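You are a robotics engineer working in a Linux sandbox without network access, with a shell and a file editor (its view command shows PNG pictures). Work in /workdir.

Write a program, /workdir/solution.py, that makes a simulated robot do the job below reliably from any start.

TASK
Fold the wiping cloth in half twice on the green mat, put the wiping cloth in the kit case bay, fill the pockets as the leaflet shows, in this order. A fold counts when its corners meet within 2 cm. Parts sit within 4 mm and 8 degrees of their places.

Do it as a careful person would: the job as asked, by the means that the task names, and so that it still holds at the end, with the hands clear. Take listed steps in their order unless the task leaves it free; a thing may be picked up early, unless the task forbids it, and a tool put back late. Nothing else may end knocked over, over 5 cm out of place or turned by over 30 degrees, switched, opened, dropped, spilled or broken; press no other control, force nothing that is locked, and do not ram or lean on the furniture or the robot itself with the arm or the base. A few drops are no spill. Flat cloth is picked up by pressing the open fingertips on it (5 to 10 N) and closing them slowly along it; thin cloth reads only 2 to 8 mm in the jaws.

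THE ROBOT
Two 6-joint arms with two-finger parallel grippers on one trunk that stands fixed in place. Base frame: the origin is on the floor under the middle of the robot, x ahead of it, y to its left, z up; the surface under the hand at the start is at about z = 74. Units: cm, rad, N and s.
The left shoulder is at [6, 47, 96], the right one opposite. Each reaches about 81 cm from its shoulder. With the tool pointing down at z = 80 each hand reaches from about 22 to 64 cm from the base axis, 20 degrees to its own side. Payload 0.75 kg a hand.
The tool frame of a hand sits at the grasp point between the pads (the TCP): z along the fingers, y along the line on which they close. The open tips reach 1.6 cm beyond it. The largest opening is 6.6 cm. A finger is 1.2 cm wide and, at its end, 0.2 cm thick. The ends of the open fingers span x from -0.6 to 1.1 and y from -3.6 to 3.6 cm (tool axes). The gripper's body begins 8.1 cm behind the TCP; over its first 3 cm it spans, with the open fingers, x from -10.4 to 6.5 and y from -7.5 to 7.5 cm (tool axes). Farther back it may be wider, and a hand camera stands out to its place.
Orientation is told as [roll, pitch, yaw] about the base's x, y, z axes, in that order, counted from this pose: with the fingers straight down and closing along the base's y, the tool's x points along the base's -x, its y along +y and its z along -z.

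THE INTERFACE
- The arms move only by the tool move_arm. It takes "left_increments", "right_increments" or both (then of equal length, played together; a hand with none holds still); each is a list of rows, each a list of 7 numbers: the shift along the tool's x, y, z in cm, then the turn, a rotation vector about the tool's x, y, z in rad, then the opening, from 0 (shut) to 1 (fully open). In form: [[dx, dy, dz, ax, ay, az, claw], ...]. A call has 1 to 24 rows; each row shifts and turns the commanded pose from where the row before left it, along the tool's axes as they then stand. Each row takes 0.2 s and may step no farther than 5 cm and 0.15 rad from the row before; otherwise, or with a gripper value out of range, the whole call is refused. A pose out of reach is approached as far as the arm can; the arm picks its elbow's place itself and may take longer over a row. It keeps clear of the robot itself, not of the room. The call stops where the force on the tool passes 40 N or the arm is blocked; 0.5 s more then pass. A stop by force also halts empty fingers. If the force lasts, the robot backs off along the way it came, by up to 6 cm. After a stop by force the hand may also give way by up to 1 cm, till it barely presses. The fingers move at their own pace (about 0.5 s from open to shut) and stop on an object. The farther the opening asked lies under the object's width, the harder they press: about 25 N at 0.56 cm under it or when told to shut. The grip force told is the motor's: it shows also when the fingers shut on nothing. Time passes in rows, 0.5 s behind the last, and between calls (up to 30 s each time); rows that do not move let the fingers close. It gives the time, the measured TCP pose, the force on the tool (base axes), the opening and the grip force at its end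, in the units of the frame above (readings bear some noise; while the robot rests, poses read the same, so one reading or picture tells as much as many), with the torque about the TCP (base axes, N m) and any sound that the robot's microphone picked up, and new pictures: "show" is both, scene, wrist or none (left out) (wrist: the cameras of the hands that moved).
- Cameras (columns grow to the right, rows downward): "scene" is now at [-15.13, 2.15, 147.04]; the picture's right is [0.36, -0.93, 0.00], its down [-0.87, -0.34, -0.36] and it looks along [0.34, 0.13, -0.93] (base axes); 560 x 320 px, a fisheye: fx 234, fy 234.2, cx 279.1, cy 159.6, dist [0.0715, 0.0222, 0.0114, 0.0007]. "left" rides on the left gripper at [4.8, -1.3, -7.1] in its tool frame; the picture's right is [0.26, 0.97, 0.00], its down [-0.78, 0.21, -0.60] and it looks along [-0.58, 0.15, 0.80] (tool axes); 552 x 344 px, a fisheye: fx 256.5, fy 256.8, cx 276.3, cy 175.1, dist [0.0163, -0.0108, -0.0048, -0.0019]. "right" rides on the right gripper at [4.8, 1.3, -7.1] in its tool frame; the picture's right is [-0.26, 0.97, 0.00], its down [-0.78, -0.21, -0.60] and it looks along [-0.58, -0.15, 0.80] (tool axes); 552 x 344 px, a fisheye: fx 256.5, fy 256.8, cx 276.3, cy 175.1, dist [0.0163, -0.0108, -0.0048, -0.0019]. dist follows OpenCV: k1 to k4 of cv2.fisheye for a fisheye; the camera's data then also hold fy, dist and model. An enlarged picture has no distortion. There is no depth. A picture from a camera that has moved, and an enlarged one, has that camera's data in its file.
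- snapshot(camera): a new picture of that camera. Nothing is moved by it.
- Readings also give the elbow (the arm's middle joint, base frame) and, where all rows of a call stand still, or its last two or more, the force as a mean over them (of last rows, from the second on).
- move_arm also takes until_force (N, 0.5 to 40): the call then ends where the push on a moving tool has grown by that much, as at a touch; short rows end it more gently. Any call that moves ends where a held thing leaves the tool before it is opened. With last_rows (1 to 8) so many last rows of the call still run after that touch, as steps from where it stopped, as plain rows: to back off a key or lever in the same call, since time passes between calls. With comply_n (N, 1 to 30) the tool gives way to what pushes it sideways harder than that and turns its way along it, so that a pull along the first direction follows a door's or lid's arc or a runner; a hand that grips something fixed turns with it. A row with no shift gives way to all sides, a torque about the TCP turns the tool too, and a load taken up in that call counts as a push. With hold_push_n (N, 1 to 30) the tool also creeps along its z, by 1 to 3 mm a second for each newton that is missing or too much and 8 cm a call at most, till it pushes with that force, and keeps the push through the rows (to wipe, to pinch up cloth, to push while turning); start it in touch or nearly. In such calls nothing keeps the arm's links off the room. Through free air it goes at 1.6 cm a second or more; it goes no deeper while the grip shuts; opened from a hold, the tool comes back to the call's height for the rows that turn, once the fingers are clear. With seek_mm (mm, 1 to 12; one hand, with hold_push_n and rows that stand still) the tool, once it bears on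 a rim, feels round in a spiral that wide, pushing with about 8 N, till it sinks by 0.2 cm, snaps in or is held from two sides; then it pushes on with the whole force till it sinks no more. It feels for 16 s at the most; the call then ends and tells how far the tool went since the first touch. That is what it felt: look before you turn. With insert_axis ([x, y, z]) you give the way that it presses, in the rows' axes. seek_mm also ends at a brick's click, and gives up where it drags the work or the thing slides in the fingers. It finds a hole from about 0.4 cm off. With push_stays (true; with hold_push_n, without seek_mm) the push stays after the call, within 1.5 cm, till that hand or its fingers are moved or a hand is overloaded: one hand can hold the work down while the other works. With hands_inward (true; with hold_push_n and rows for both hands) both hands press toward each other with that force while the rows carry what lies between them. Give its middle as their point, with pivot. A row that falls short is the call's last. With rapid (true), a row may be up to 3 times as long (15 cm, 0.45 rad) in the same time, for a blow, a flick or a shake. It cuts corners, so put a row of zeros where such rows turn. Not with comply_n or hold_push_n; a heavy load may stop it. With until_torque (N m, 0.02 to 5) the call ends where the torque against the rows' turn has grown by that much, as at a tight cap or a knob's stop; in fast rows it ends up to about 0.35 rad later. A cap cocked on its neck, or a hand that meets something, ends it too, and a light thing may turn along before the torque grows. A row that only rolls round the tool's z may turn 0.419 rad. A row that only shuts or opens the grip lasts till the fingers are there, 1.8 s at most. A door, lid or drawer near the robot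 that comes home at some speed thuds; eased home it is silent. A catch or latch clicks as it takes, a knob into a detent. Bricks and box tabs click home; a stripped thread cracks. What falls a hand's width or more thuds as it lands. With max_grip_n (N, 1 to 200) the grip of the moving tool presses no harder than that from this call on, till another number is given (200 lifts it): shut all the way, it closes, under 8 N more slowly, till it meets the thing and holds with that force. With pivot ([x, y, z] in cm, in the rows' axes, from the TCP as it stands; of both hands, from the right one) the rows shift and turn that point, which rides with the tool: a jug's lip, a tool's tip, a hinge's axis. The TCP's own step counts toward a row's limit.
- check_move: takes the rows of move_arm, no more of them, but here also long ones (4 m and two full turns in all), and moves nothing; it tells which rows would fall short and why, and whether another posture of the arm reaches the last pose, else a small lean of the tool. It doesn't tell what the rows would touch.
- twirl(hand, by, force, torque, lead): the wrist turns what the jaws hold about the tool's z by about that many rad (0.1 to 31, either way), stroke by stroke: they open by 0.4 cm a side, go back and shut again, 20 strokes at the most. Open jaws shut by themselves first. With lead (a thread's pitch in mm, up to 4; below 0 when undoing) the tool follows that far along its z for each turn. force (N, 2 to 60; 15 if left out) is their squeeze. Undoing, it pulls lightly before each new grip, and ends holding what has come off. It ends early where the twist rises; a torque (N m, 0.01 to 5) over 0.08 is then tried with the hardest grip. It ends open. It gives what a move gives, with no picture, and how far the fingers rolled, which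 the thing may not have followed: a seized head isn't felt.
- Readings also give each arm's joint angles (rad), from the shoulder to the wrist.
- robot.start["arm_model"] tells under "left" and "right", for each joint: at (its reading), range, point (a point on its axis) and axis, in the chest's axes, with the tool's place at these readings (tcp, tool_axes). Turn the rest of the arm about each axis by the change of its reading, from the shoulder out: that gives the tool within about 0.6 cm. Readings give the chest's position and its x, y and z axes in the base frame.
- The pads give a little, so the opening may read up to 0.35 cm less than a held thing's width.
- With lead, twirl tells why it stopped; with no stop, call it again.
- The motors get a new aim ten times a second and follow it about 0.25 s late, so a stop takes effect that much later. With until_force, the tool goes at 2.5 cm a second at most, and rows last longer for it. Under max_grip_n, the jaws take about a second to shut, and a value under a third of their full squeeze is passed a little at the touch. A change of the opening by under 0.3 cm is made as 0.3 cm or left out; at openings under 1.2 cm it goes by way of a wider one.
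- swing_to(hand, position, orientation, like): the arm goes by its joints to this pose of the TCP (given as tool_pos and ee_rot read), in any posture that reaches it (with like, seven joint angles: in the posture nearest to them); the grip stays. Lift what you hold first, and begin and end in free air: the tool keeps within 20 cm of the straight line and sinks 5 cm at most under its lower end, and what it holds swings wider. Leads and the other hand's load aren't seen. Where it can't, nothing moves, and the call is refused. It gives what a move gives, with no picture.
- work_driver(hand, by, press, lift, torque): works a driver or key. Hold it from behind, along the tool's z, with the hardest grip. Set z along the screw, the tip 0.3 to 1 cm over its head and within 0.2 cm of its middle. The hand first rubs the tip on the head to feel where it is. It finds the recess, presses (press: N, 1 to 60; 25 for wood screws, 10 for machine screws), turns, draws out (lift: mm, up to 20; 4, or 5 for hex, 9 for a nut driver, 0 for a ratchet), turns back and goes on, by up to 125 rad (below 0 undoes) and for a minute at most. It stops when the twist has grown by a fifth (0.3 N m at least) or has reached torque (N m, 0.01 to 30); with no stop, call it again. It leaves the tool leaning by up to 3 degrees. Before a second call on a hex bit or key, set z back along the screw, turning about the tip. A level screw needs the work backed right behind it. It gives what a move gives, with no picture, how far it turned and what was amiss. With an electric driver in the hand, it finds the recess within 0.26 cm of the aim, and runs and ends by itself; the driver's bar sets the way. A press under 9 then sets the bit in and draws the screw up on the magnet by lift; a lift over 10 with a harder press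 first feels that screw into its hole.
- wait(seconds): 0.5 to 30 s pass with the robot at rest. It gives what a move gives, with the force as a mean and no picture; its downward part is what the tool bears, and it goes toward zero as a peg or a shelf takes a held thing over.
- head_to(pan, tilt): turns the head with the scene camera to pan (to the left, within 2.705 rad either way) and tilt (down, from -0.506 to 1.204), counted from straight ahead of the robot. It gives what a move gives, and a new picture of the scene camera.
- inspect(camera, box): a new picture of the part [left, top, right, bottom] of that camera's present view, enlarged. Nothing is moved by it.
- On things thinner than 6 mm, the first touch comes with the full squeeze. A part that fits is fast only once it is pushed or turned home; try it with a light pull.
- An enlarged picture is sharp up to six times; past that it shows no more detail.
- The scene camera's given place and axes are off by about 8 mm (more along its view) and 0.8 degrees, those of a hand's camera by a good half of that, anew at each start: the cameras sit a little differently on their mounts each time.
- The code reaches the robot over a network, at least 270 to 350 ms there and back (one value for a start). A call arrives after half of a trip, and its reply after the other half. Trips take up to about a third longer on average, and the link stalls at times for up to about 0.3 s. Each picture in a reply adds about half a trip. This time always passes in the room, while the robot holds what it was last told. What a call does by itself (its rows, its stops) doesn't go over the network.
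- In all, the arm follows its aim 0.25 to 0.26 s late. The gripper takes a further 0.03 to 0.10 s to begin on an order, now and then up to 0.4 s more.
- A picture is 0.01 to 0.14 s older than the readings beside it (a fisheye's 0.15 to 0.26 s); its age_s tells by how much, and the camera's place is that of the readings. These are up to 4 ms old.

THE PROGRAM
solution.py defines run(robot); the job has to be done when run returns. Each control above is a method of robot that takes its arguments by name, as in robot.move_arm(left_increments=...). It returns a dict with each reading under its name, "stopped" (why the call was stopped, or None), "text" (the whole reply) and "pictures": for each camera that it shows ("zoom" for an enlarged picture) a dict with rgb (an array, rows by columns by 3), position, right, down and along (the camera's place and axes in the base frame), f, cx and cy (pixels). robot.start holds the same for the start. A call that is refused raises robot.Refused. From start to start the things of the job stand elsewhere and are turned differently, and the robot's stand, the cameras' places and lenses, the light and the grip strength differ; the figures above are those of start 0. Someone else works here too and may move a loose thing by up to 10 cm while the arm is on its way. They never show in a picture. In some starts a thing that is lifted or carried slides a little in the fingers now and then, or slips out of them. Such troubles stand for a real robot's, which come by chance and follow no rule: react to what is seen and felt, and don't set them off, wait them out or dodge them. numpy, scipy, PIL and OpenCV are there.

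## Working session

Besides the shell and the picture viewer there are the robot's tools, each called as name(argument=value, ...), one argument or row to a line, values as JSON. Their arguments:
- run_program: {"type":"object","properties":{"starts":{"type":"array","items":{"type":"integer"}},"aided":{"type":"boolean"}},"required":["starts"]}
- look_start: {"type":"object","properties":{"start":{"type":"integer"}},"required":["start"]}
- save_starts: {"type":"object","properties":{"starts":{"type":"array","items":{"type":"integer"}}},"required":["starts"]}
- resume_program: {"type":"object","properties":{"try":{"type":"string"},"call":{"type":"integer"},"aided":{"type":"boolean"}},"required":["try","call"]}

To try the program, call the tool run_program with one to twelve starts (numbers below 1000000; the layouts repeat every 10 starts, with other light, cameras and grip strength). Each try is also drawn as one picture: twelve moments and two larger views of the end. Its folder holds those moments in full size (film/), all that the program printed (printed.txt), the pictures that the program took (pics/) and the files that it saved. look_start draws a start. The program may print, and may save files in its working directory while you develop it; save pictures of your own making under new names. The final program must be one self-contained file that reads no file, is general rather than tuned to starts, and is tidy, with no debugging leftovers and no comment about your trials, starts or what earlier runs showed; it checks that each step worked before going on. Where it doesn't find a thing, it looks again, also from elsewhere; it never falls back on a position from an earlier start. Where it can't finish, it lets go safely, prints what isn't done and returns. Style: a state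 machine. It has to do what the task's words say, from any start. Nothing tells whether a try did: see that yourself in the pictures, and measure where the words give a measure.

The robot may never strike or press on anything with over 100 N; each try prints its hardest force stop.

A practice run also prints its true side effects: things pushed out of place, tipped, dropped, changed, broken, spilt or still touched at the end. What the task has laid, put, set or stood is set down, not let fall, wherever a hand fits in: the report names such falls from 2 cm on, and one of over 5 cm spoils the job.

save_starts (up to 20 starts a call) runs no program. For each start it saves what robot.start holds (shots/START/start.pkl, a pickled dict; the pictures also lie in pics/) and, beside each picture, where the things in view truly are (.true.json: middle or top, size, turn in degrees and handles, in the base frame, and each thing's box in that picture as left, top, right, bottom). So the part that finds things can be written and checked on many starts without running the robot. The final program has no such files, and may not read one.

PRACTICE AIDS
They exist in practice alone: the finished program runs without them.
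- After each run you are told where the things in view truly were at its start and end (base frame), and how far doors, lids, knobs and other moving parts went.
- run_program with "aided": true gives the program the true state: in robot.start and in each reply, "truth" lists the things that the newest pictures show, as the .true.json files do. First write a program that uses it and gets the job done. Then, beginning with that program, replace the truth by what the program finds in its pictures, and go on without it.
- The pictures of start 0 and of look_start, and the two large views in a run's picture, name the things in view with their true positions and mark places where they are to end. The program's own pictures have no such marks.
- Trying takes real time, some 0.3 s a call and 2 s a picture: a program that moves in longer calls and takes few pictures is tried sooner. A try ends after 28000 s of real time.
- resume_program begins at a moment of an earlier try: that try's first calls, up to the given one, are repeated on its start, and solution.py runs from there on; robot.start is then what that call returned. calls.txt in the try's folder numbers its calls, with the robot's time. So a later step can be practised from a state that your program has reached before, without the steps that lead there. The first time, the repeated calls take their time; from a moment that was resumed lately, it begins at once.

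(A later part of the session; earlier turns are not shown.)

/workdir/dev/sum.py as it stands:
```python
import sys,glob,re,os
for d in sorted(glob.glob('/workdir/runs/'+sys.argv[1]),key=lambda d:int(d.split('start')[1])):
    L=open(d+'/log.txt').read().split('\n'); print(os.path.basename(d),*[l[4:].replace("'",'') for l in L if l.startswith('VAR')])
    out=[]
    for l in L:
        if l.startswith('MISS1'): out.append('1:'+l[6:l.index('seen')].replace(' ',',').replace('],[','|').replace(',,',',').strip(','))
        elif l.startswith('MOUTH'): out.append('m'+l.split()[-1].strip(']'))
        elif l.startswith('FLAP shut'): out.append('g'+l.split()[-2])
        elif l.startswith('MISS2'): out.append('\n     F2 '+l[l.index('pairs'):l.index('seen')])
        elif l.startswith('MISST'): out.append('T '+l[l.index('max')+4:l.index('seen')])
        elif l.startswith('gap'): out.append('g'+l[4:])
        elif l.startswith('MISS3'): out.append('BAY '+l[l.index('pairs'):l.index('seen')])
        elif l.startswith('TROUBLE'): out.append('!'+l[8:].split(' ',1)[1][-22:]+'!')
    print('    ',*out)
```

run_program(
  starts=[360,371,382,393,404,415,426,437,448,459,464,476],
  aided=true,
)

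```text
start 360: the program ran to its end; ended at 1839 s after 951 calls; force stops 0; side effects: none; picture: runs/049_start360/film.png
truly, at the start (base frame, cm): wiping cloth middle [48.6, 9.9, 74.1], its own corners [[30.6, 25.3, 74.1], [33.3, -6.9, 74.1], [65.5, -4.9, 74.1], [62.9, 27.3, 74.1]], 100% lying open; green mat top [48.5, 10.0, 74.0], turned -90.0 degrees; kit case bay top [52.5, -25.8, 74.4], turned 86.0 degrees; kit case middle [46.6, -25.3, 76.0], turned 86.0 degrees; air duster can middle [72.6, 31.2, 78.8], turned -16.0 degrees; swab tube middle [32.3, 37.9, 78.2], turned -21.0 degrees; solvent bottle middle [58.7, 54.7, 78.2], turned -72.0 degrees; grease stick middle [49.1, 57.6, 77.7], turned 135.0 degrees; wipes box middle [37.7, 56.0, 76.9], turned -66.0 degrees; ferrule cleaner middle [59.5, 42.1, 78.0], turned 2.0 degrees; eye loupe middle [31.7, 58.3, 76.5], turned 137.0 degrees; dust cap pot middle [51.2, 33.6, 76.5], turned 147.0 degrees
truly, at the end (base frame, cm): wiping cloth middle [50.5, -28.2, 74.9], its own corners [[59.6, -22.6, 74.5], [59.7, -23.5, 75.0], [60.4, -22.1, 74.7], [59.8, -23.7, 74.6]], 28% lying open; green mat top [48.5, 10.0, 74.0], turned -90.0 degrees; kit case bay top [50.7, -27.4, 74.4], turned 77.0 degrees; kit case middle [44.9, -26.1, 76.0], turned 77.0 degrees; air duster can middle [30.8, -32.0, 80.0], turned -62.0 degrees; swab tube middle [27.5, -1.3, 75.2], turned 154.0 degrees; solvent bottle middle [33.4, -20.2, 79.4], turned -175.0 degrees; grease stick middle [34.9, -14.2, 78.9], turned 68.0 degrees; wipes box middle [41.8, -35.3, 76.5], turned 81.0 degrees; ferrule cleaner middle [37.5, -27.2, 79.2], turned -43.0 degrees; eye loupe middle [38.9, -21.4, 77.7], turned -20.0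 degrees; dust cap pot middle [40.2, -15.4, 77.7], turned 45.0 degrees; black coax jumper middle [34.1, -49.0, 74.3]; black coax plug middle [42.7, -51.4, 74.7], turned 85.0 degrees; aerial board middle [40.0, -75.0, 76.1], turned -90.0 degrees; black coax plug middle [42.7, -46.6, 74.7], turned 86.0 degrees
seat_part: the pocket of the swab tube is not in view
recover: the swab tube does not come down on the mat
recover: the swab tube does not come down on the mat
recover: the swab tube does not come down on the mat
seat_part: the swab tube is not where it was seen
seat_part: the swab tube is not where it was seen
stage_part: the solvent bottle does not come down on the mat
seat_part: the swab tube is not where it was seen
seat_part: the swab tube is not where it was seen
seat_part: the swab tube is not where it was seen
seat_part: the swab tube is not where it was seen
seat_part: the swab tube is not where it was seen
seat_part: the swab tube is not where it was seen
seat_part: the swab tube is not where it was seen
seat_part: the swab tube is not where it was seen
stage_part: the dust cap pot is not where it was seen
Not done: seat the swab tube

start 371: the program ran to its end; ended at 2316 s after 1175 calls; force stops 0; side effects: none; picture: runs/049_start371/film.png
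truly, at the start (base frame, cm): wiping cloth middle [48.6, -0.1, 74.1], its own corners [[30.6, 15.3, 74.1], [33.2, -16.9, 74.1], [65.5, -14.9, 74.1], [62.9, 17.3, 74.1]], 100% lying open; green mat top [48.5, 0.0, 74.0], turned -90.0 degrees; kit case bay top [41.4, -34.6, 74.4], turned -110.0 degrees; kit case middle [46.9, -36.6, 76.0], turned -110.0 degrees; air duster can middle [58.2, 45.7, 78.8], turned 67.0 degrees; swab tube middle [27.6, 26.1, 78.2], turned 11.0 degrees; solvent bottle middle [38.5, 38.1, 78.2], turned -166.0 degrees; grease stick middle [49.1, 36.4, 77.7], turned -159.0 degrees; wipes box middle [48.0, 29.0, 76.9], turned 17.0 degrees; ferrule cleaner middle [68.4, 27.1, 78.0], turned -70.0 degrees; eye loupe middle [55.3, 38.1, 76.5], turned -148.0 degrees; dust cap pot middle [63.0, 27.1, 76.5], turned -57.0 degrees
truly, at the end (base frame, cm): wiping cloth middle [34.8, -31.5, 75.0], its own corners [[45.3, -28.2, 74.5], [44.7, -31.0, 75.1], [45.5, -29.2, 74.8], [45.8, -30.7, 74.5]], 28% lying open; green mat top [48.5, 0.0, 74.0], turned -90.0 degrees; kit case bay top [34.5, -29.7, 74.4], turned -125.0 degrees; kit case middle [39.3, -33.1, 76.0], turned -125.0 degrees; air duster can middle [54.8, -32.9, 80.0], turned -51.0 degrees; swab tube middle [51.2, -38.0, 79.4], turned 7.0 degrees; solvent bottle middle [47.7, -42.9, 79.4], turned 142.0 degrees; grease stick middle [44.2, -47.8, 78.9], turned 118.0 degrees; wipes box middle [50.4, -29.8, 78.1], turned -125.0 degrees; ferrule cleaner middle [46.8, -34.9, 79.2], turned 163.0 degrees; eye loupe middle [43.3, -39.8, 77.7], turned 93.0 degrees; dust cap pot middle [39.9, -44.7, 77.7], turned 147.0 degrees; black coax jumper middle [34.1, -59.0, 74.3]; black coax plug middle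 [42.7, -61.4, 74.7], turned 85.0 degrees; black coax plug middle [42.7, -56.6, 74.7], turned 86.0 degrees; yellow coax plug middle [50.3, -61.4, 74.7], turned -91.0 degrees
seat_part: the dust cap pot does not go into its pocket
recover: the dust cap pot does not come down on the mat
recover: the dust cap pot does not come down on the mat
recover: the dust cap pot does not come down on the mat
seat_part: the dust cap pot is not where it was seen
seat_part: the dust cap pot does not go into its pocket
recover: the dust cap pot does not come down on the mat
recover: the dust cap pot does not come down on the mat
recover: the dust cap pot does not come down on the mat
seat_part: the dust cap pot does not go into its pocket
recover: the dust cap pot does not come down on the mat
seat_part: the pocket of the dust cap pot is not in view
The job is done.

start 382: the program ran to its end; ended at 1498 s after 741 calls; force stops 0; side effects: none; picture: runs/049_start382/film.png
truly, at the start (base frame, cm): wiping cloth middle [46.5, 2.5, 74.1], its own corners [[28.0, 17.2, 74.1], [31.8, -14.9, 74.1], [63.9, -11.7, 74.1], [60.1, 20.4, 74.1]], 100% lying open; green mat top [48.5, 0.0, 74.0], turned -90.0 degrees; kit case bay top [45.9, -32.8, 74.4], turned -87.0 degrees; kit case middle [51.8, -32.4, 76.0], turned -87.0 degrees; air duster can middle [33.8, 42.9, 78.8], turned 108.0 degrees; swab tube middle [44.9, 26.8, 78.2], turned 20.0 degrees; solvent bottle middle [50.8, 31.5, 78.2], turned 27.0 degrees; grease stick middle [67.7, 42.3, 77.7], turned 81.0 degrees; wipes box middle [47.7, 41.3, 76.9], turned -134.0 degrees; ferrule cleaner middle [68.7, 27.5, 78.0], turned 110.0 degrees; eye loupe middle [54.2, 44.1, 76.5], turned -32.0 degrees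; dust cap pot middle [31.2, 31.9, 76.5], turned -146.0 degrees
truly, at the end (base frame, cm): wiping cloth middle [45.7, -33.5, 74.9], its own corners [[53.7, -25.2, 74.5], [52.8, -25.5, 74.9], [52.8, -25.4, 74.8], [50.6, -25.0, 74.7]], 26% lying open; green mat top [48.5, 0.0, 74.0], turned -90.0 degrees; kit case bay top [46.1, -33.2, 74.4], turned -86.0 degrees; kit case middle [52.0, -32.8, 76.0], turned -86.0 degrees; air duster can middle [63.9, -23.0, 80.0], turned -144.0 degrees; swab tube middle [64.3, -29.1, 79.4], turned -67.0 degrees; solvent bottle middle [64.6, -35.3, 79.4], turned -17.0 degrees; grease stick middle [65.1, -41.2, 78.9], turned 40.0 degrees; wipes box middle [58.3, -23.4, 78.1], turned 94.0 degrees; ferrule cleaner middle [58.7, -29.5, 79.2], turned 29.0 degrees; eye loupe middle [59.1, -35.5, 77.7], turned -129.0 degrees; dust cap pot middle [59.7, -41.5, 77.7], turned 126.0 degrees; black coax jumper middle [34.1, -59.0, 74.3]; black coax plug middle [42.7, -61.4, 74.7], turned 85.0 degrees; black coax plug middle [42.7, -56.6, 74.7], turned 86.0 degrees; yellow coax plug middle [50.3, -61.4, 74.7], turned -91.0 degrees
stage_part: the air duster can slipped from the fingers
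seat_part: the ferrule cleaner slipped from the fingers
The job is done.

start 393: the program ran to its end; ended at 1207 s after 642 calls; force stops 0; side effects: none; picture: runs/049_start393/film.png
truly, at the start (base frame, cm): wiping cloth middle [39.8, 6.1, 74.1], its own corners [[24.3, 23.9, 74.1], [22.4, -8.4, 74.1], [54.5, -10.9, 74.1], [56.5, 21.3, 74.1]], 100% lying open; green mat top [43.5, 5.0, 74.0], turned -90.0 degrees; kit case bay top [40.2, -36.2, 74.4], turned -89.0 degrees; kit case middle [46.1, -36.2, 76.0], turned -89.0 degrees; air duster can middle [51.9, 37.9, 78.8], turned -20.0 degrees; swab tube middle [30.0, 34.2, 78.2], turned 108.0 degrees; solvent bottle middle [65.4, 30.3, 78.2], turned 106.0 degrees; grease stick middle [59.5, 32.1, 77.7], turned -95.0 degrees; wipes box middle [35.9, 50.6, 76.9], turned -119.0 degrees; ferrule cleaner middle [23.8, 36.1, 78.0], turned 35.0 degrees; eye loupe middle [42.4, 40.3, 76.5], turned 45.0 degrees; dust cap pot middle [68.0, 43.3, 76.5], turned 7.0 degrees
truly, at the end (base frame, cm): wiping cloth middle [39.7, -37.1, 74.9], its own corners [[47.7, -29.2, 74.5], [47.4, -31.0, 75.1], [47.7, -29.5, 75.1], [47.3, -29.2, 74.7]], 27% lying open; green mat top [43.5, 5.0, 74.0], turned -90.0 degrees; kit case bay top [40.4, -36.6, 74.4], turned -89.0 degrees; kit case middle [46.3, -36.5, 76.0], turned -89.0 degrees; air duster can middle [58.6, -27.1, 80.0], turned 19.0 degrees; swab tube middle [58.7, -33.4, 79.4], turned 118.0 degrees; solvent bottle middle [58.7, -39.5, 79.4], turned 53.0 degrees; grease stick middle [59.0, -45.4, 78.9], turned -90.0 degrees; wipes box middle [53.2, -27.4, 78.1], turned 91.0 degrees; ferrule cleaner middle [53.3, -33.5, 79.2], turned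 -68.0 degrees; eye loupe middle [53.3, -39.5, 77.7], turned -69.0 degrees; dust cap pot middle [53.6, -45.5, 77.7], turned -106.0 degrees; black coax jumper middle [29.1, -54.0, 74.3]; black coax plug middle [37.7, -56.4, 74.7], turned 85.0 degrees; black coax plug middle [37.7, -51.6, 74.7], turned 86.0 degrees; yellow coax plug middle [45.3, -56.4, 74.7], turned -91.0 degrees
The job is done.

start 404: the program ran to its end; ended at 1218 s after 653 calls; force stops 0; side effects: none; picture: runs/049_start404/film.png
truly, at the start (base frame, cm): wiping cloth middle [47.5, 5.6, 74.1], its own corners [[28.6, 19.7, 74.1], [33.4, -12.2, 74.1], [65.4, -8.0, 74.4], [60.6, 23.9, 74.1]], 100% lying open; green mat top [43.5, 5.0, 74.0], turned -90.0 degrees; kit case bay top [45.4, -33.8, 74.4], turned 98.0 degrees; kit case middle [39.5, -34.6, 76.0], turned 98.0 degrees; air duster can middle [30.9, 41.7, 78.8], turned 116.0 degrees; swab tube middle [68.8, 23.4, 78.2], turned -51.0 degrees; solvent bottle middle [59.4, 37.6, 78.2], turned 132.0 degrees; grease stick middle [23.5, 36.2, 77.7], turned 58.0 degrees; wipes box middle [29.0, 33.7, 76.9], turned -107.0 degrees; ferrule cleaner middle [35.6, 28.7, 78.0], turned -95.0 degrees; eye loupe middle [44.8, 30.7, 76.5], turned 34.0 degrees; dust cap pot middle [52.9, 41.4, 76.5], turned 78.0 degrees; leaflet middle [73.6, -22.4, 87.3], turned -92.0 degrees
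truly, at the end (base frame, cm): wiping cloth middle [44.0, -33.8, 75.0], its own corners [[50.6, -25.2, 74.5], [50.9, -26.0, 75.1], [51.1, -24.4, 74.5], [51.1, -26.6, 74.6]], 27% lying open; green mat top [43.5, 5.0, 74.0], turned -90.0 degrees; kit case bay top [44.5, -33.6, 74.4], turned 99.0 degrees; kit case middle [38.6, -34.6, 76.0], turned 99.0 degrees; air duster can middle [28.0, -45.5, 80.0], turned -52.0 degrees; swab tube middle [26.9, -39.3, 79.4], turned -55.0 degrees; solvent bottle middle [25.9, -33.4, 79.4], turned 127.0 degrees; grease stick middle [24.9, -27.5, 78.9], turned 25.0 degrees; wipes box middle [33.3, -44.6, 78.1], turned 99.0 degrees; ferrule cleaner middle [32.3, -38.4, 79.2], turned -170.0 degrees; eye loupe middle [31.3, -32.5, 77.7], turned -59.0 degrees; dust cap pot middle [30.1, -26.6, 77.7], turned 41.0 degrees; black coax jumper middle [29.1, -54.0, 74.3]; black coax plug middle [37.7, -56.4, 74.7], turned 85.0 degrees; black coax plug middle [37.7, -51.6, 74.7], turned 86.0 degrees; yellow coax plug middle [45.3, -56.4, 74.7], turned -91.0 degrees
seat_part: the dust cap pot is not where it was seen
The job is done.

start 415: the program ran to its end; ended at 350 s after 207 calls; force stops 0; side effects: none; picture: runs/049_start415/film.png
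truly, at the start (base frame, cm): wiping cloth middle [51.0, 3.8, 74.1], its own corners [[34.1, 20.3, 74.1], [34.7, -12.0, 74.1], [67.0, -12.1, 74.1], [66.5, 20.2, 74.1]], 100% lying open; green mat top [48.5, 0.0, 74.0], turned -90.0 degrees; kit case bay top [45.5, -30.7, 74.4], turned -175.0 degrees; kit case middle [46.0, -36.6, 76.0], turned -175.0 degrees; air duster can middle [63.5, 35.5, 78.8], turned 47.0 degrees; swab tube middle [46.2, 27.2, 78.2], turned -122.0 degrees; solvent bottle middle [68.9, 28.1, 78.2], turned 156.0 degrees; grease stick middle [70.5, 36.6, 77.7], turned -84.0 degrees; wipes box middle [50.7, 36.4, 76.9], turned 174.0 degrees; ferrule cleaner middle [32.8, 40.3, 78.0], turned -67.0 degrees; eye loupe middle [73.7, 21.3, 76.5], turned -116.0 degrees; dust cap pot middle [35.2, 29.7, 76.5], turned 148.0 degrees
truly, at the end (base frame, cm): wiping cloth middle [43.7, 5.1, 74.3], its own corners [[59.9, -3.0, 74.1], [29.8, -3.4, 74.1], [30.4, -3.5, 74.2], [60.4, -0.5, 74.2]], 50% lying open; green mat top [48.5, 0.0, 74.0], turned -90.0 degrees; kit case bay top [45.5, -30.7, 74.4], turned -175.0 degrees; kit case middle [46.0, -36.6, 76.0], turned -175.0 degrees; air duster can middle [63.5, 35.5, 78.8], turned 47.0 degrees; swab tube middle [46.2, 27.2, 78.2], turned -122.0 degrees; solvent bottle middle [68.9, 28.1, 78.2], turned 156.0 degrees; grease stick middle [70.5, 36.6, 77.7], turned -84.0 degrees; wipes box middle [50.7, 36.4, 76.9], turned 174.0 degrees; ferrule cleaner middle [32.8, 40.3, 78.0], turned -67.0 degrees; eye loupe middle [73.7, 21.3, 76.5], turned -116.0 degrees; dust cap pot middle [35.2, 29.7, 76.5], turned 148.0 degrees; black coax plug middle [42.7, -56.6, 74.7], turned 86.0 degrees; black coax jumper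 middle [34.1, -59.0, 74.3]; yellow coax plug middle [50.3, -56.6, 74.7], turned -93.0 degrees; black coax plug middle [42.7, -61.4, 74.7], turned 85.0 degrees
fold_second: the cloth's lower layer does not lift
fold_second: the cloth's lower layer does not lift
fold_second: the cloth's lower layer does not lift
fold_second: the cloth's lower layer does not lift
Not done: fold the cloth twice; put the cloth in the bay; seat the air duster can; seat the swab tube; seat the solvent bottle; seat the grease stick; seat the wipes box; seat the ferrule cleaner; seat the eye loupe; seat the dust cap pot

start 426: the program ran to its end; ended at 1197 s after 640 calls; force stops 0; side effects: none; picture: runs/049_start426/film.png
truly, at the start (base frame, cm): wiping cloth middle [43.2, 8.7, 74.1], its own corners [[24.7, 23.4, 74.1], [28.5, -8.7, 74.1], [60.6, -5.5, 74.1], [56.8, 26.6, 74.1]], 100% lying open; green mat top [43.5, 5.0, 74.0], turned -90.0 degrees; kit case bay top [38.0, -32.7, 74.4], turned -91.0 degrees; kit case middle [43.9, -32.9, 76.0], turned -91.0 degrees; air duster can middle [29.5, 54.3, 78.8], turned -9.0 degrees; swab tube middle [46.2, 38.1, 78.2], turned -157.0 degrees; solvent bottle middle [63.3, 42.7, 78.2], turned -18.0 degrees; grease stick middle [50.5, 29.3, 77.7], turned -138.0 degrees; wipes box middle [54.2, 36.0, 76.9], turned -44.0 degrees; ferrule cleaner middle [27.6, 42.9, 78.0], turned -79.0 degrees; eye loupe middle [36.3, 33.0, 76.5], turned 168.0 degrees; dust cap pot middle [27.9, 32.9, 76.5], turned 120.0 degrees
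truly, at the end (base frame, cm): wiping cloth middle [37.0, -33.8, 75.0], its own corners [[44.3, -25.7, 74.5], [44.8, -27.3, 75.1], [44.8, -25.4, 74.9], [44.5, -26.6, 74.6]], 27% lying open; green mat top [43.5, 5.0, 74.0], turned -90.0 degrees; kit case bay top [38.0, -33.4, 74.4], turned -91.0 degrees; kit case middle [43.9, -33.5, 76.0], turned -91.0 degrees; air duster can middle [56.5, -24.6, 80.0], turned -79.0 degrees; swab tube middle [56.5, -30.8, 79.4], turned 135.0 degrees; solvent bottle middle [56.3, -36.9, 79.4], turned -36.0 degrees; grease stick middle [56.3, -42.8, 78.9], turned 140.0 degrees; wipes box middle [51.1, -24.5, 78.1], turned -91.0 degrees; ferrule cleaner middle [50.9, -30.7, 79.2], turned -176.0 degrees; eye loupe middle [50.9, -36.7, 77.7], turned 106.0 degrees; dust cap pot middle [50.9, -42.7, 77.7], turned 19.0 degrees; black coax jumper middle [29.1, -54.0, 74.3]; black coax plug middle [37.7, -56.4, 74.7], turned 85.0 degrees; black coax plug middle [37.7, -51.6, 74.7], turned 86.0 degrees; yellow coax plug middle [45.3, -56.4, 74.7], turned -91.0 degrees
The job is done.

start 437: the program ran to its end; ended at 1261 s after 648 calls; force stops 0; side effects: none; picture: runs/049_start437/film.png
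truly, at the start (base frame, cm): wiping cloth middle [43.6, 4.9, 74.1], its own corners [[25.6, 20.3, 74.1], [28.3, -11.9, 74.1], [60.5, -9.9, 74.1], [57.9, 22.3, 74.1]], 100% lying open; green mat top [43.5, 5.0, 74.0], turned -90.0 degrees; kit case bay top [32.6, -28.9, 74.4], turned -83.0 degrees; kit case middle [38.4, -28.1, 76.0], turned -83.0 degrees; air duster can middle [67.7, 31.7, 78.8], turned 178.0 degrees; swab tube middle [55.0, 39.2, 78.2], turned 94.0 degrees; solvent bottle middle [62.0, 41.6, 78.2], turned -97.0 degrees; grease stick middle [45.6, 43.5, 77.7], turned -135.0 degrees; wipes box middle [23.9, 32.2, 76.9], turned 119.0 degrees; ferrule cleaner middle [22.7, 38.9, 78.0], turned 66.0 degrees; eye loupe middle [36.2, 40.8, 76.5], turned 111.0 degrees; dust cap pot middle [40.4, 29.4, 76.5], turned 153.0 degrees; leaflet middle [71.1, -24.4, 87.3], turned -90.0 degrees
truly, at the end (base frame, cm): wiping cloth middle [31.4, -31.0, 74.9], its own corners [[38.0, -22.4, 74.5], [38.7, -23.6, 75.2], [38.9, -22.1, 74.8], [38.4, -23.4, 74.6]], 28% lying open; green mat top [43.5, 5.0, 74.0], turned -90.0 degrees; kit case bay top [32.3, -29.2, 74.4], turned -85.0 degrees; kit case middle [38.2, -28.7, 76.0], turned -85.0 degrees; air duster can middle [49.7, -18.5, 80.0], turned 132.0 degrees; swab tube middle [50.4, -24.8, 79.4], turned 12.0 degrees; solvent bottle middle [50.9, -30.7, 79.4], turned -122.0 degrees; grease stick middle [51.4, -36.7, 78.9], turned -148.0 degrees; wipes box middle [44.3, -19.0, 78.1], turned 95.0 degrees; ferrule cleaner middle [45.0, -25.2, 79.2], turned -39.0 degrees; eye loupe middle [45.5, -31.2, 77.7], turned 12.0 degrees; dust cap pot middle [46.1, -37.2, 77.7], turned 64.0 degrees; black coax jumper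 middle [29.1, -54.0, 74.3]; black coax plug middle [37.7, -56.4, 74.7], turned 85.0 degrees; black coax plug middle [37.7, -51.6, 74.7], turned 86.0 degrees; yellow coax plug middle [45.3, -56.4, 74.7], turned -91.0 degrees
The job is done.

start 448: the program ran to its end; ended at 1416 s after 723 calls; force stops 0; side effects: none; picture: runs/049_start448/film.png
truly, at the start (base frame, cm): wiping cloth middle [48.6, -0.1, 74.1], its own corners [[30.6, 15.3, 74.1], [33.2, -16.9, 74.1], [65.5, -14.9, 74.1], [62.9, 17.3, 74.1]], 100% lying open; green mat top [48.5, 0.0, 74.0], turned -90.0 degrees; kit case bay top [41.8, -32.9, 74.4], turned -96.0 degrees; kit case middle [47.6, -33.5, 76.0], turned -96.0 degrees; air duster can middle [44.8, 29.6, 78.8], turned 157.0 degrees; swab tube middle [57.2, 37.9, 78.2], turned 38.0 degrees; solvent bottle middle [71.9, 23.8, 78.2], turned -29.0 degrees; grease stick middle [65.0, 27.0, 77.7], turned -102.0 degrees; wipes box middle [45.1, 46.9, 76.9], turned 16.0 degrees; ferrule cleaner middle [29.2, 33.0, 78.0], turned -178.0 degrees; eye loupe middle [36.5, 38.9, 76.5], turned -155.0 degrees; dust cap pot middle [30.0, 27.2, 76.5], turned 41.0 degrees
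truly, at the end (base frame, cm): wiping cloth middle [40.2, -34.7, 75.0], its own corners [[49.6, -28.0, 74.5], [48.5, -27.7, 75.0], [48.7, -28.3, 74.8], [46.2, -27.3, 74.6]], 26% lying open; green mat top [48.5, 0.0, 74.0], turned -90.0 degrees; kit case bay top [41.1, -34.0, 74.4], turned -95.0 degrees; kit case middle [47.0, -34.5, 76.0], turned -95.0 degrees; air duster can middle [60.2, -26.6, 80.0], turned 103.0 degrees; swab tube middle [59.7, -32.9, 79.4], turned -94.0 degrees; solvent bottle middle [59.2, -38.8, 79.4], turned -86.0 degrees; grease stick middle [58.6, -44.8, 78.9], turned -140.0 degrees; wipes box middle [54.8, -26.1, 78.1], turned -95.0 degrees; ferrule cleaner middle [54.1, -32.4, 79.2], turned 161.0 degrees; eye loupe middle [53.7, -38.3, 77.7], turned 64.0 degrees; dust cap pot middle [53.2, -44.3, 77.7], turned -56.0 degrees; black coax jumper middle [34.1, -59.0, 74.3]; black coax plug middle [42.7, -61.4, 74.7], turned 85.0 degrees; black coax plug middle [42.7, -56.6, 74.7], turned 86.0 degrees; yellow coax plug middle [50.3, -61.4, 74.7], turned -91.0 degrees
stage_part: the swab tube slipped from the fingers
seat_part: the swab tube is not where it was seen
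seat_part: the swab tube is not where it was seen
stage_part: the wipes box slipped from the fingers
The job is done.

start 459: the program ran to its end; ended at 1273 s after 644 calls; force stops 0; side effects: none; picture: runs/049_start459/film.png
truly, at the start (base frame, cm): wiping cloth middle [44.6, -0.9, 74.1], its own corners [[30.2, 17.8, 74.1], [26.3, -14.3, 74.1], [58.3, -18.8, 74.1], [62.2, 13.3, 74.1]], 100% lying open; green mat top [48.5, 0.0, 74.0], turned -90.0 degrees; kit case bay top [42.6, -38.0, 74.4], turned -76.0 degrees; kit case middle [48.4, -36.5, 76.0], turned -76.0 degrees; air duster can middle [40.0, 27.9, 78.8], turned 179.0 degrees; swab tube middle [34.0, 39.7, 78.2], turned -139.0 degrees; solvent bottle middle [31.2, 33.3, 78.2], turned 16.0 degrees; grease stick middle [50.8, 37.9, 77.7], turned -91.0 degrees; wipes box middle [58.6, 46.1, 76.9], turned -178.0 degrees; ferrule cleaner middle [54.2, 30.2, 78.0], turned -49.0 degrees; eye loupe middle [75.5, 21.2, 76.5], turned -29.0 degrees; dust cap pot middle [40.5, 35.8, 76.5], turned -48.0 degrees
truly, at the end (base frame, cm): wiping cloth middle [41.1, -40.8, 75.0], its own corners [[46.3, -31.9, 74.5], [47.0, -31.8, 75.0], [47.1, -30.7, 74.7], [46.4, -32.3, 74.6]], 27% lying open; green mat top [48.5, 0.0, 74.0], turned -90.0 degrees; kit case bay top [41.9, -38.8, 74.4], turned -78.0 degrees; kit case middle [47.7, -37.5, 76.0], turned -78.0 degrees; air duster can middle [58.0, -26.2, 80.0], turned 160.0 degrees; swab tube middle [59.3, -32.3, 79.4], turned 89.0 degrees; solvent bottle middle [60.6, -38.1, 79.4], turned 7.0 degrees; grease stick middle [61.8, -44.0, 78.9], turned -114.0 degrees; wipes box middle [52.7, -27.2, 78.1], turned 102.0 degrees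; ferrule cleaner middle [53.9, -33.3, 79.2], turned -129.0 degrees; eye loupe middle [55.3, -39.3, 77.7], turned -96.0 degrees; dust cap pot middle [56.4, -45.0, 77.7], turned -122.0 degrees; black coax jumper middle [34.1, -59.0, 74.3]; black coax plug middle [42.7, -61.4, 74.7], turned 85.0 degrees; black coax plug middle [42.7, -56.6, 74.7], turned 86.0 degrees; yellow coax plug middle [50.3, -61.4, 74.7], turned -91.0 degrees
The job is done.

start 464: the program ran to its end; ended at 1395 s after 749 calls; force stops 0; side effects: kit caps is still touched; picture: runs/049_start464/film.png
truly, at the start (base frame, cm): wiping cloth middle [47.5, 5.6, 74.1], its own corners [[28.6, 19.7, 74.1], [33.4, -12.2, 74.1], [65.4, -8.0, 74.4], [60.6, 23.9, 74.1]], 100% lying open; green mat top [43.5, 5.0, 74.0], turned -90.0 degrees; kit case bay top [45.4, -33.8, 74.4], turned 98.0 degrees; kit case middle [39.5, -34.6, 76.0], turned 98.0 degrees; air duster can middle [30.9, 41.7, 78.8], turned 116.0 degrees; swab tube middle [68.8, 23.4, 78.2], turned -51.0 degrees; solvent bottle middle [59.4, 37.6, 78.2], turned 132.0 degrees; grease stick middle [23.5, 36.2, 77.7], turned 58.0 degrees; wipes box middle [29.0, 33.7, 76.9], turned -107.0 degrees; ferrule cleaner middle [35.6, 28.7, 78.0], turned -95.0 degrees; eye loupe middle [44.8, 30.7, 76.5], turned 34.0 degrees; dust cap pot middle [52.9, 41.4, 76.5], turned 78.0 degrees; leaflet middle [73.6, -22.4, 87.3], turned -92.0 degrees
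truly, at the end (base frame, cm): wiping cloth middle [42.7, -33.1, 75.0], its own corners [[48.6, -23.5, 74.5], [49.3, -25.4, 75.1], [49.0, -23.8, 74.9], [49.0, -24.8, 74.6]], 27% lying open; green mat top [43.5, 5.0, 74.0], turned -90.0 degrees; kit case bay top [42.3, -32.7, 74.4], turned 102.0 degrees; kit case middle [36.5, -33.9, 76.0], turned 102.0 degrees; air duster can middle [26.3, -45.2, 80.0], turned -49.0 degrees; swab tube middle [25.0, -39.2, 79.4], turned -76.0 degrees; solvent bottle middle [23.7, -33.2, 79.4], turned 132.0 degrees; grease stick middle [22.4, -27.3, 78.9], turned 39.0 degrees; wipes box middle [31.4, -44.1, 78.1], turned 102.0 degrees; ferrule cleaner middle [30.3, -38.1, 79.2], turned -164.0 degrees; eye loupe middle [29.0, -32.1, 77.7], turned -43.0 degrees; dust cap pot middle [32.5, -1.1, 78.4], turned 16.0 degrees; leaflet middle [72.7, -22.4, 87.3], turned -90.0 degrees
seat_part: the dust cap pot does not go into its pocket
recover: the dust cap pot does not come down on the mat
recover: the dust cap pot does not come down on the mat
recover: the dust cap pot does not come down on the mat
Not done: seat the dust cap pot

start 476: the program ran to its end; ended at 1379 s after 724 calls; force stops 0; side effects: none; picture: runs/049_start476/film.png
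truly, at the start (base frame, cm): wiping cloth middle [43.2, 8.7, 74.1], its own corners [[24.7, 23.4, 74.1], [28.5, -8.7, 74.1], [60.6, -5.4, 74.1], [56.8, 26.6, 74.1]], 100% lying open; green mat top [43.5, 5.0, 74.0], turned -90.0 degrees; kit case bay top [38.0, -32.7, 74.4], turned -91.0 degrees; kit case middle [43.9, -32.8, 76.0], turned -91.0 degrees; air duster can middle [29.5, 54.3, 78.8], turned -9.0 degrees; swab tube middle [46.1, 38.1, 78.2], turned -157.0 degrees; solvent bottle middle [63.3, 42.7, 78.2], turned -18.0 degrees; grease stick middle [50.5, 29.3, 77.7], turned -138.0 degrees; wipes box middle [54.1, 36.0, 76.9], turned -44.0 degrees; ferrule cleaner middle [27.6, 43.0, 78.0], turned -79.0 degrees; eye loupe middle [36.3, 33.0, 76.5], turned 168.0 degrees; dust cap pot middle [27.9, 32.9, 76.5], turned 120.0 degrees; leaflet middle [72.6, -17.7, 87.3], turned -90.0 degrees
truly, at the end (base frame, cm): wiping cloth middle [37.2, -34.0, 74.9], its own corners [[45.5, -25.8, 74.5], [45.4, -28.2, 75.1], [46.0, -27.0, 74.6], [44.0, -26.8, 74.7]], 27% lying open; green mat top [43.5, 5.0, 74.0], turned -90.0 degrees; kit case bay top [37.5, -32.8, 74.4], turned -93.0 degrees; kit case middle [43.4, -33.2, 76.0], turned -93.0 degrees; air duster can middle [56.4, -24.8, 80.0], turned -79.0 degrees; swab tube middle [56.1, -31.1, 79.4], turned -175.0 degrees; solvent bottle middle [55.7, -37.0, 79.4], turned -49.0 degrees; grease stick middle [55.4, -43.1, 78.9], turned 149.0 degrees; wipes box middle [51.0, -24.6, 78.1], turned -93.0 degrees; ferrule cleaner middle [50.6, -30.7, 79.2], turned -166.0 degrees; eye loupe middle [50.3, -36.8, 77.7], turned 100.0 degrees; dust cap pot middle [49.9, -42.7, 77.7], turned 29.0 degrees; black coax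 jumper middle [29.1, -54.0, 74.3]; black coax plug middle [37.7, -56.4, 74.7], turned 85.0 degrees; black coax plug middle [37.7, -51.6, 74.7], turned 86.0 degrees; yellow coax plug middle [45.3, -56.4, 74.7], turned -91.0 degrees
fold_second: the cloth's lower layer does not lift
fold_second: the cloth's lower layer does not lift
stage_part: the eye loupe is not where it was seen
The job is done.
```

```bash
cd /workdir; for d in runs/049_*; do echo -n "${d##*start}: $(grep '^wall' $d/log.txt | cut -c1-12) $(stat -c %y $d/start.pkl | cut -c12-19) $(stat -c %y $d/log.pkl | cut -c12-19); "; done; echo; python3 dev/pairs.py '049*'; python3 dev/sum.py '049*' | grep -v '^     F2'; grep -h 'aimed' runs/049_start{360,371,393,404,426,437}/log.txt | sed 's/late//' | paste - - - -
```

```text
360: wall 6353.72 09:07:15 10:53:09; 371: wall 7956.98 09:08:03 11:20:40; 382: wall 5187.94 09:07:15 10:33:43; 393: wall 3889.33 09:08:04 10:12:53; 404: wall 3873.85 09:08:03 10:12:37; 415: wall 1773.76 09:07:14 09:36:48; 426: wall 4076.55 09:07:15 10:15:11; 437: wall 4387.90 09:07:15 10:20:23; 448: wall 5115.79 09:07:15 10:32:30; 459: wall 4427.53 09:08:04 10:21:51; 464: wall 4713.11 09:07:59 10:26:32; 476: wall 4860.31 09:08:04 10:29:04; 
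t360 |turned -0.9  0.5 -0.8  0.3 |fold2 -0.9  0.6  1.0  0.4  0.2  0.5  1.3 |bay -1.0  0.4  1.3  0.5  0.5  0.3  1.7
t371 |turned -1.7  2.0 -1.8 -0.2 |fold2 -1.7  2.1  1.7 -0.3 -0.4  0.1  2.7 |bay -1.9  1.7  1.9 -0.3 -0.8  0.1  3.0
t382 |turned  0.6 -3.0  0.7  0.3 |fold2  0.4 -3.0 -0.5 -0.1 -0.2  0.7  3.0 |bay  0.5 -3.1  0.1  0.0 -0.4  0.6  3.1
t393 |turned -0.9  0.3 -0.8  0.3 |fold2 -0.5  0.0  0.5  0.7 -0.5  0.1  1.2 |bay -0.1 -0.4  1.5  0.3 -1.0  0.0  1.9
t404 |turned -1.3  0.5 -1.3  0.5 |fold2 -1.3  0.5  1.3  0.4  0.6  0.5  2.0 |bay -1.4  0.2  1.4  0.5  0.6  0.2  2.1
t426 |turned -0.8  0.4 -0.7  0.3 |fold2 -0.8  0.3  0.9  0.4  0.1  0.3  1.1 |bay -0.9  0.2  1.8 -0.0 -0.2  0.4  1.8
t437 |turned -1.0  0.4 -0.8  0.3 |fold2 -0.9  0.4  0.9  0.4 -0.1  0.5  1.3 |bay -1.0  0.2  1.5  0.2 -0.0  0.6  1.6
t448 |turned  1.1 -3.3  1.2  0.2 |fold2  1.0 -3.4 -1.1  0.6 -0.3  0.9  3.5 |bay  0.5 -3.4 -0.6  0.3 -0.4  0.8  3.5
t459 |turned -0.6  0.1 -0.5  0.6 |fold2 -0.5  0.0  0.5  0.8  0.5  0.5  1.3 |bay -0.4 -0.0  1.0  0.3  0.7  0.9  1.7
t464 |turned -1.3  0.5 -1.5  0.3 |fold2 -1.2  0.4  1.2 -0.1  0.0  0.3  1.4 |bay -1.3  0.1  1.5  0.1 -0.5  0.2  2.1
t476 |turned -0.5 -2.3 -1.1  0.2 |fold2 -0.9 -1.4  0.8  0.5 -0.7  0.9  1.9 |bay -1.0 -1.5  1.2  0.5 -1.2  1.0  2.4
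3-0 (ahead,out) 2-1 (ahead,out) off (ahead,out) max
fold1    [-0.54 -0.49 -0.35  0.36] [0.83 1.65 0.75 0.16]
turned   [-0.66 -0.36 -0.68  0.28] [0.79 1.61 0.85 0.18]
fold2    [-0.67 -0.31  0.65  0.34 -0.07  0.46  1.88] [0.74 1.55 0.78 0.35 0.38 0.27 0.79]
twisted  [-0.67 -0.33  0.71  0.35 -0.08  0.45  1.92] [0.77 1.55 0.8  0.36 0.38 0.29 0.79]
bay      [-0.73 -0.5   1.15  0.22 -0.26  0.47  2.25] [0.74 1.49 0.71 0.23 0.61 0.32 0.62]
049_start360 {left: 0.3, right: 0.3, depth: 2.25, hem: 3.7}
     1:[,0.4,-0.9|,0.2,-0.9] 1:[-0.9,-0.5|-0.8,-0.3] m1.9 g0.24 
049_start371 {left: 0.8, right: 0.3, depth: 3.2, hem: 3.7}
     1:[,1.9,-1.6|,0.,-1.1] 1:[-1.6,-2.1|-1.8,0.1] m2.2 g0.23 
049_start382 {left: 1.1, right: 0.1, depth: 2.25, hem: 3.7}
     1:[-3.,,0.9|0.4,0.7] 1:[0.5,3.,|,0.7,-0.3] m m1.1 m1.4 g0.22 
049_start393 {left: 0.3, right: 0.3, depth: 3.2, hem: 3.7}
     1:[,0.2,-0.8|,0.2,-0.7] 1:[-0.9,-0.3|-0.8,-0.3] m2.3 g0.24 
049_start404 {left: 0.8, right: 0.3, depth: 2.25, hem: 3.7}
     1:[,0.4,-1.3|,0.6,-0.7] 1:[-1.3,-0.4|-1.3,-0.4] m1.4 g0.22 
049_start415 {left: 1.1, right: 0.1, depth: 3.2, hem: 3.7}
     1:[-2.7,0.9|0.4,0.9] 1:[0.7,2.5|,0.7,-0.2] m0.5 m0.5 m0.8 m0.7 !er layer does not lift! 
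049_start426 {left: 0.3, right: 0.3, depth: 2.25, hem: 3.7}
     1:[,0.2,-0.8|,0.4,-0.8] 1:[-0.8,-0.4|-0.7,-0.3] m1.6 g0.24 
049_start437 {left: 0.8, right: 0.3, depth: 3.2, hem: 3.7}
     1:[,0.3,-0.8|,0.3,-0.8] 1:[-1.,-0.4|-0.8,-0.3] m1.8 g0.23 
049_start448 {left: 1.1, right: 0.1, depth: 2.25, hem: 3.7}
     1:[-3.3,1.3|0.5,1.4] 1:[1.,3.3|,1.2,-0.2] m1.6 g0.22 
049_start459 {left: 0.3, right: 0.3, depth: 3.2, hem: 3.7}
     1:[,0.,-0.5|,0.5,-0.5] 1:[-0.6,-0.1|-0.5,-0.6] m1.8 g0.24 
049_start464 {left: 0.8, right: 0.3, depth: 2.25, hem: 3.7}
     1:[,0.3,-1.3|,0.4,-0.7] 1:[-1.3,-0.5|-1.5,-0.3] m2.3 g0.23 
049_start476 {left: 1.1, right: 0.1, depth: 3.2, hem: 3.7}
     1:[-2.8,0.,|0.5,0.2] 1:[-0.5,2.3|-1.1,-0.2] m1.1 m0.9 m0.9 m0.8 !er layer does not lift! 
 [ 0.04 -1.08] aimed [-4.84  1.66]	 [ 0.09 -0.93] aimed [-1.83  0.4 ]	 [ 0.1  -0.53] aimed [-0.19  0.35]	 [ 0.06 -0.87] aimed [-0.01  0.02]
 [-1.09 -0.72] aimed [-5.26  0.49]	 [-1.19 -0.32] aimed [-1.59  0.13]	 [ 0.81 -0.13] aimed [-2.03  0.46]	 [ 1.07 -0.18] aimed [-0.75  0.42]
 [-0.02 -0.58] aimed [-5.59  1.18]	 [-0.32 -0.53] aimed [-1.41  0.07]	 [-0.63 -0.38] aimed [ 0.04 -0.18]	 [-0.73 -0.33] aimed [ 0.29 -0.05]
 [ 0.45 -0.38] aimed [-5.01  1.32]	 [ 0.31 -0.32] aimed [-1.56  0.08]	 [ 0.46 -0.28] aimed [-0.01  0.05]	 [ 0.6 -0.4] aimed [0.03 0.01]
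 [ 0.34 -1.41] aimed [-5.19  1.41]	 [ 0.19 -1.27] aimed [-1.42  0.2 ]	 [ 0.29 -0.76] aimed [-0.07 -0.11]	 [ 0.19 -0.82] aimed [ 0.29 -0.22]
 [ 0.22 -0.43] aimed [-4.78  1.24]	 [ 0.07 -0.38] aimed [-1.59  0.21]	 [ 0.12 -0.43] aimed [0.11 0.09]	 [ 0.27 -0.48] aimed [ 0.06 -0.07]
```

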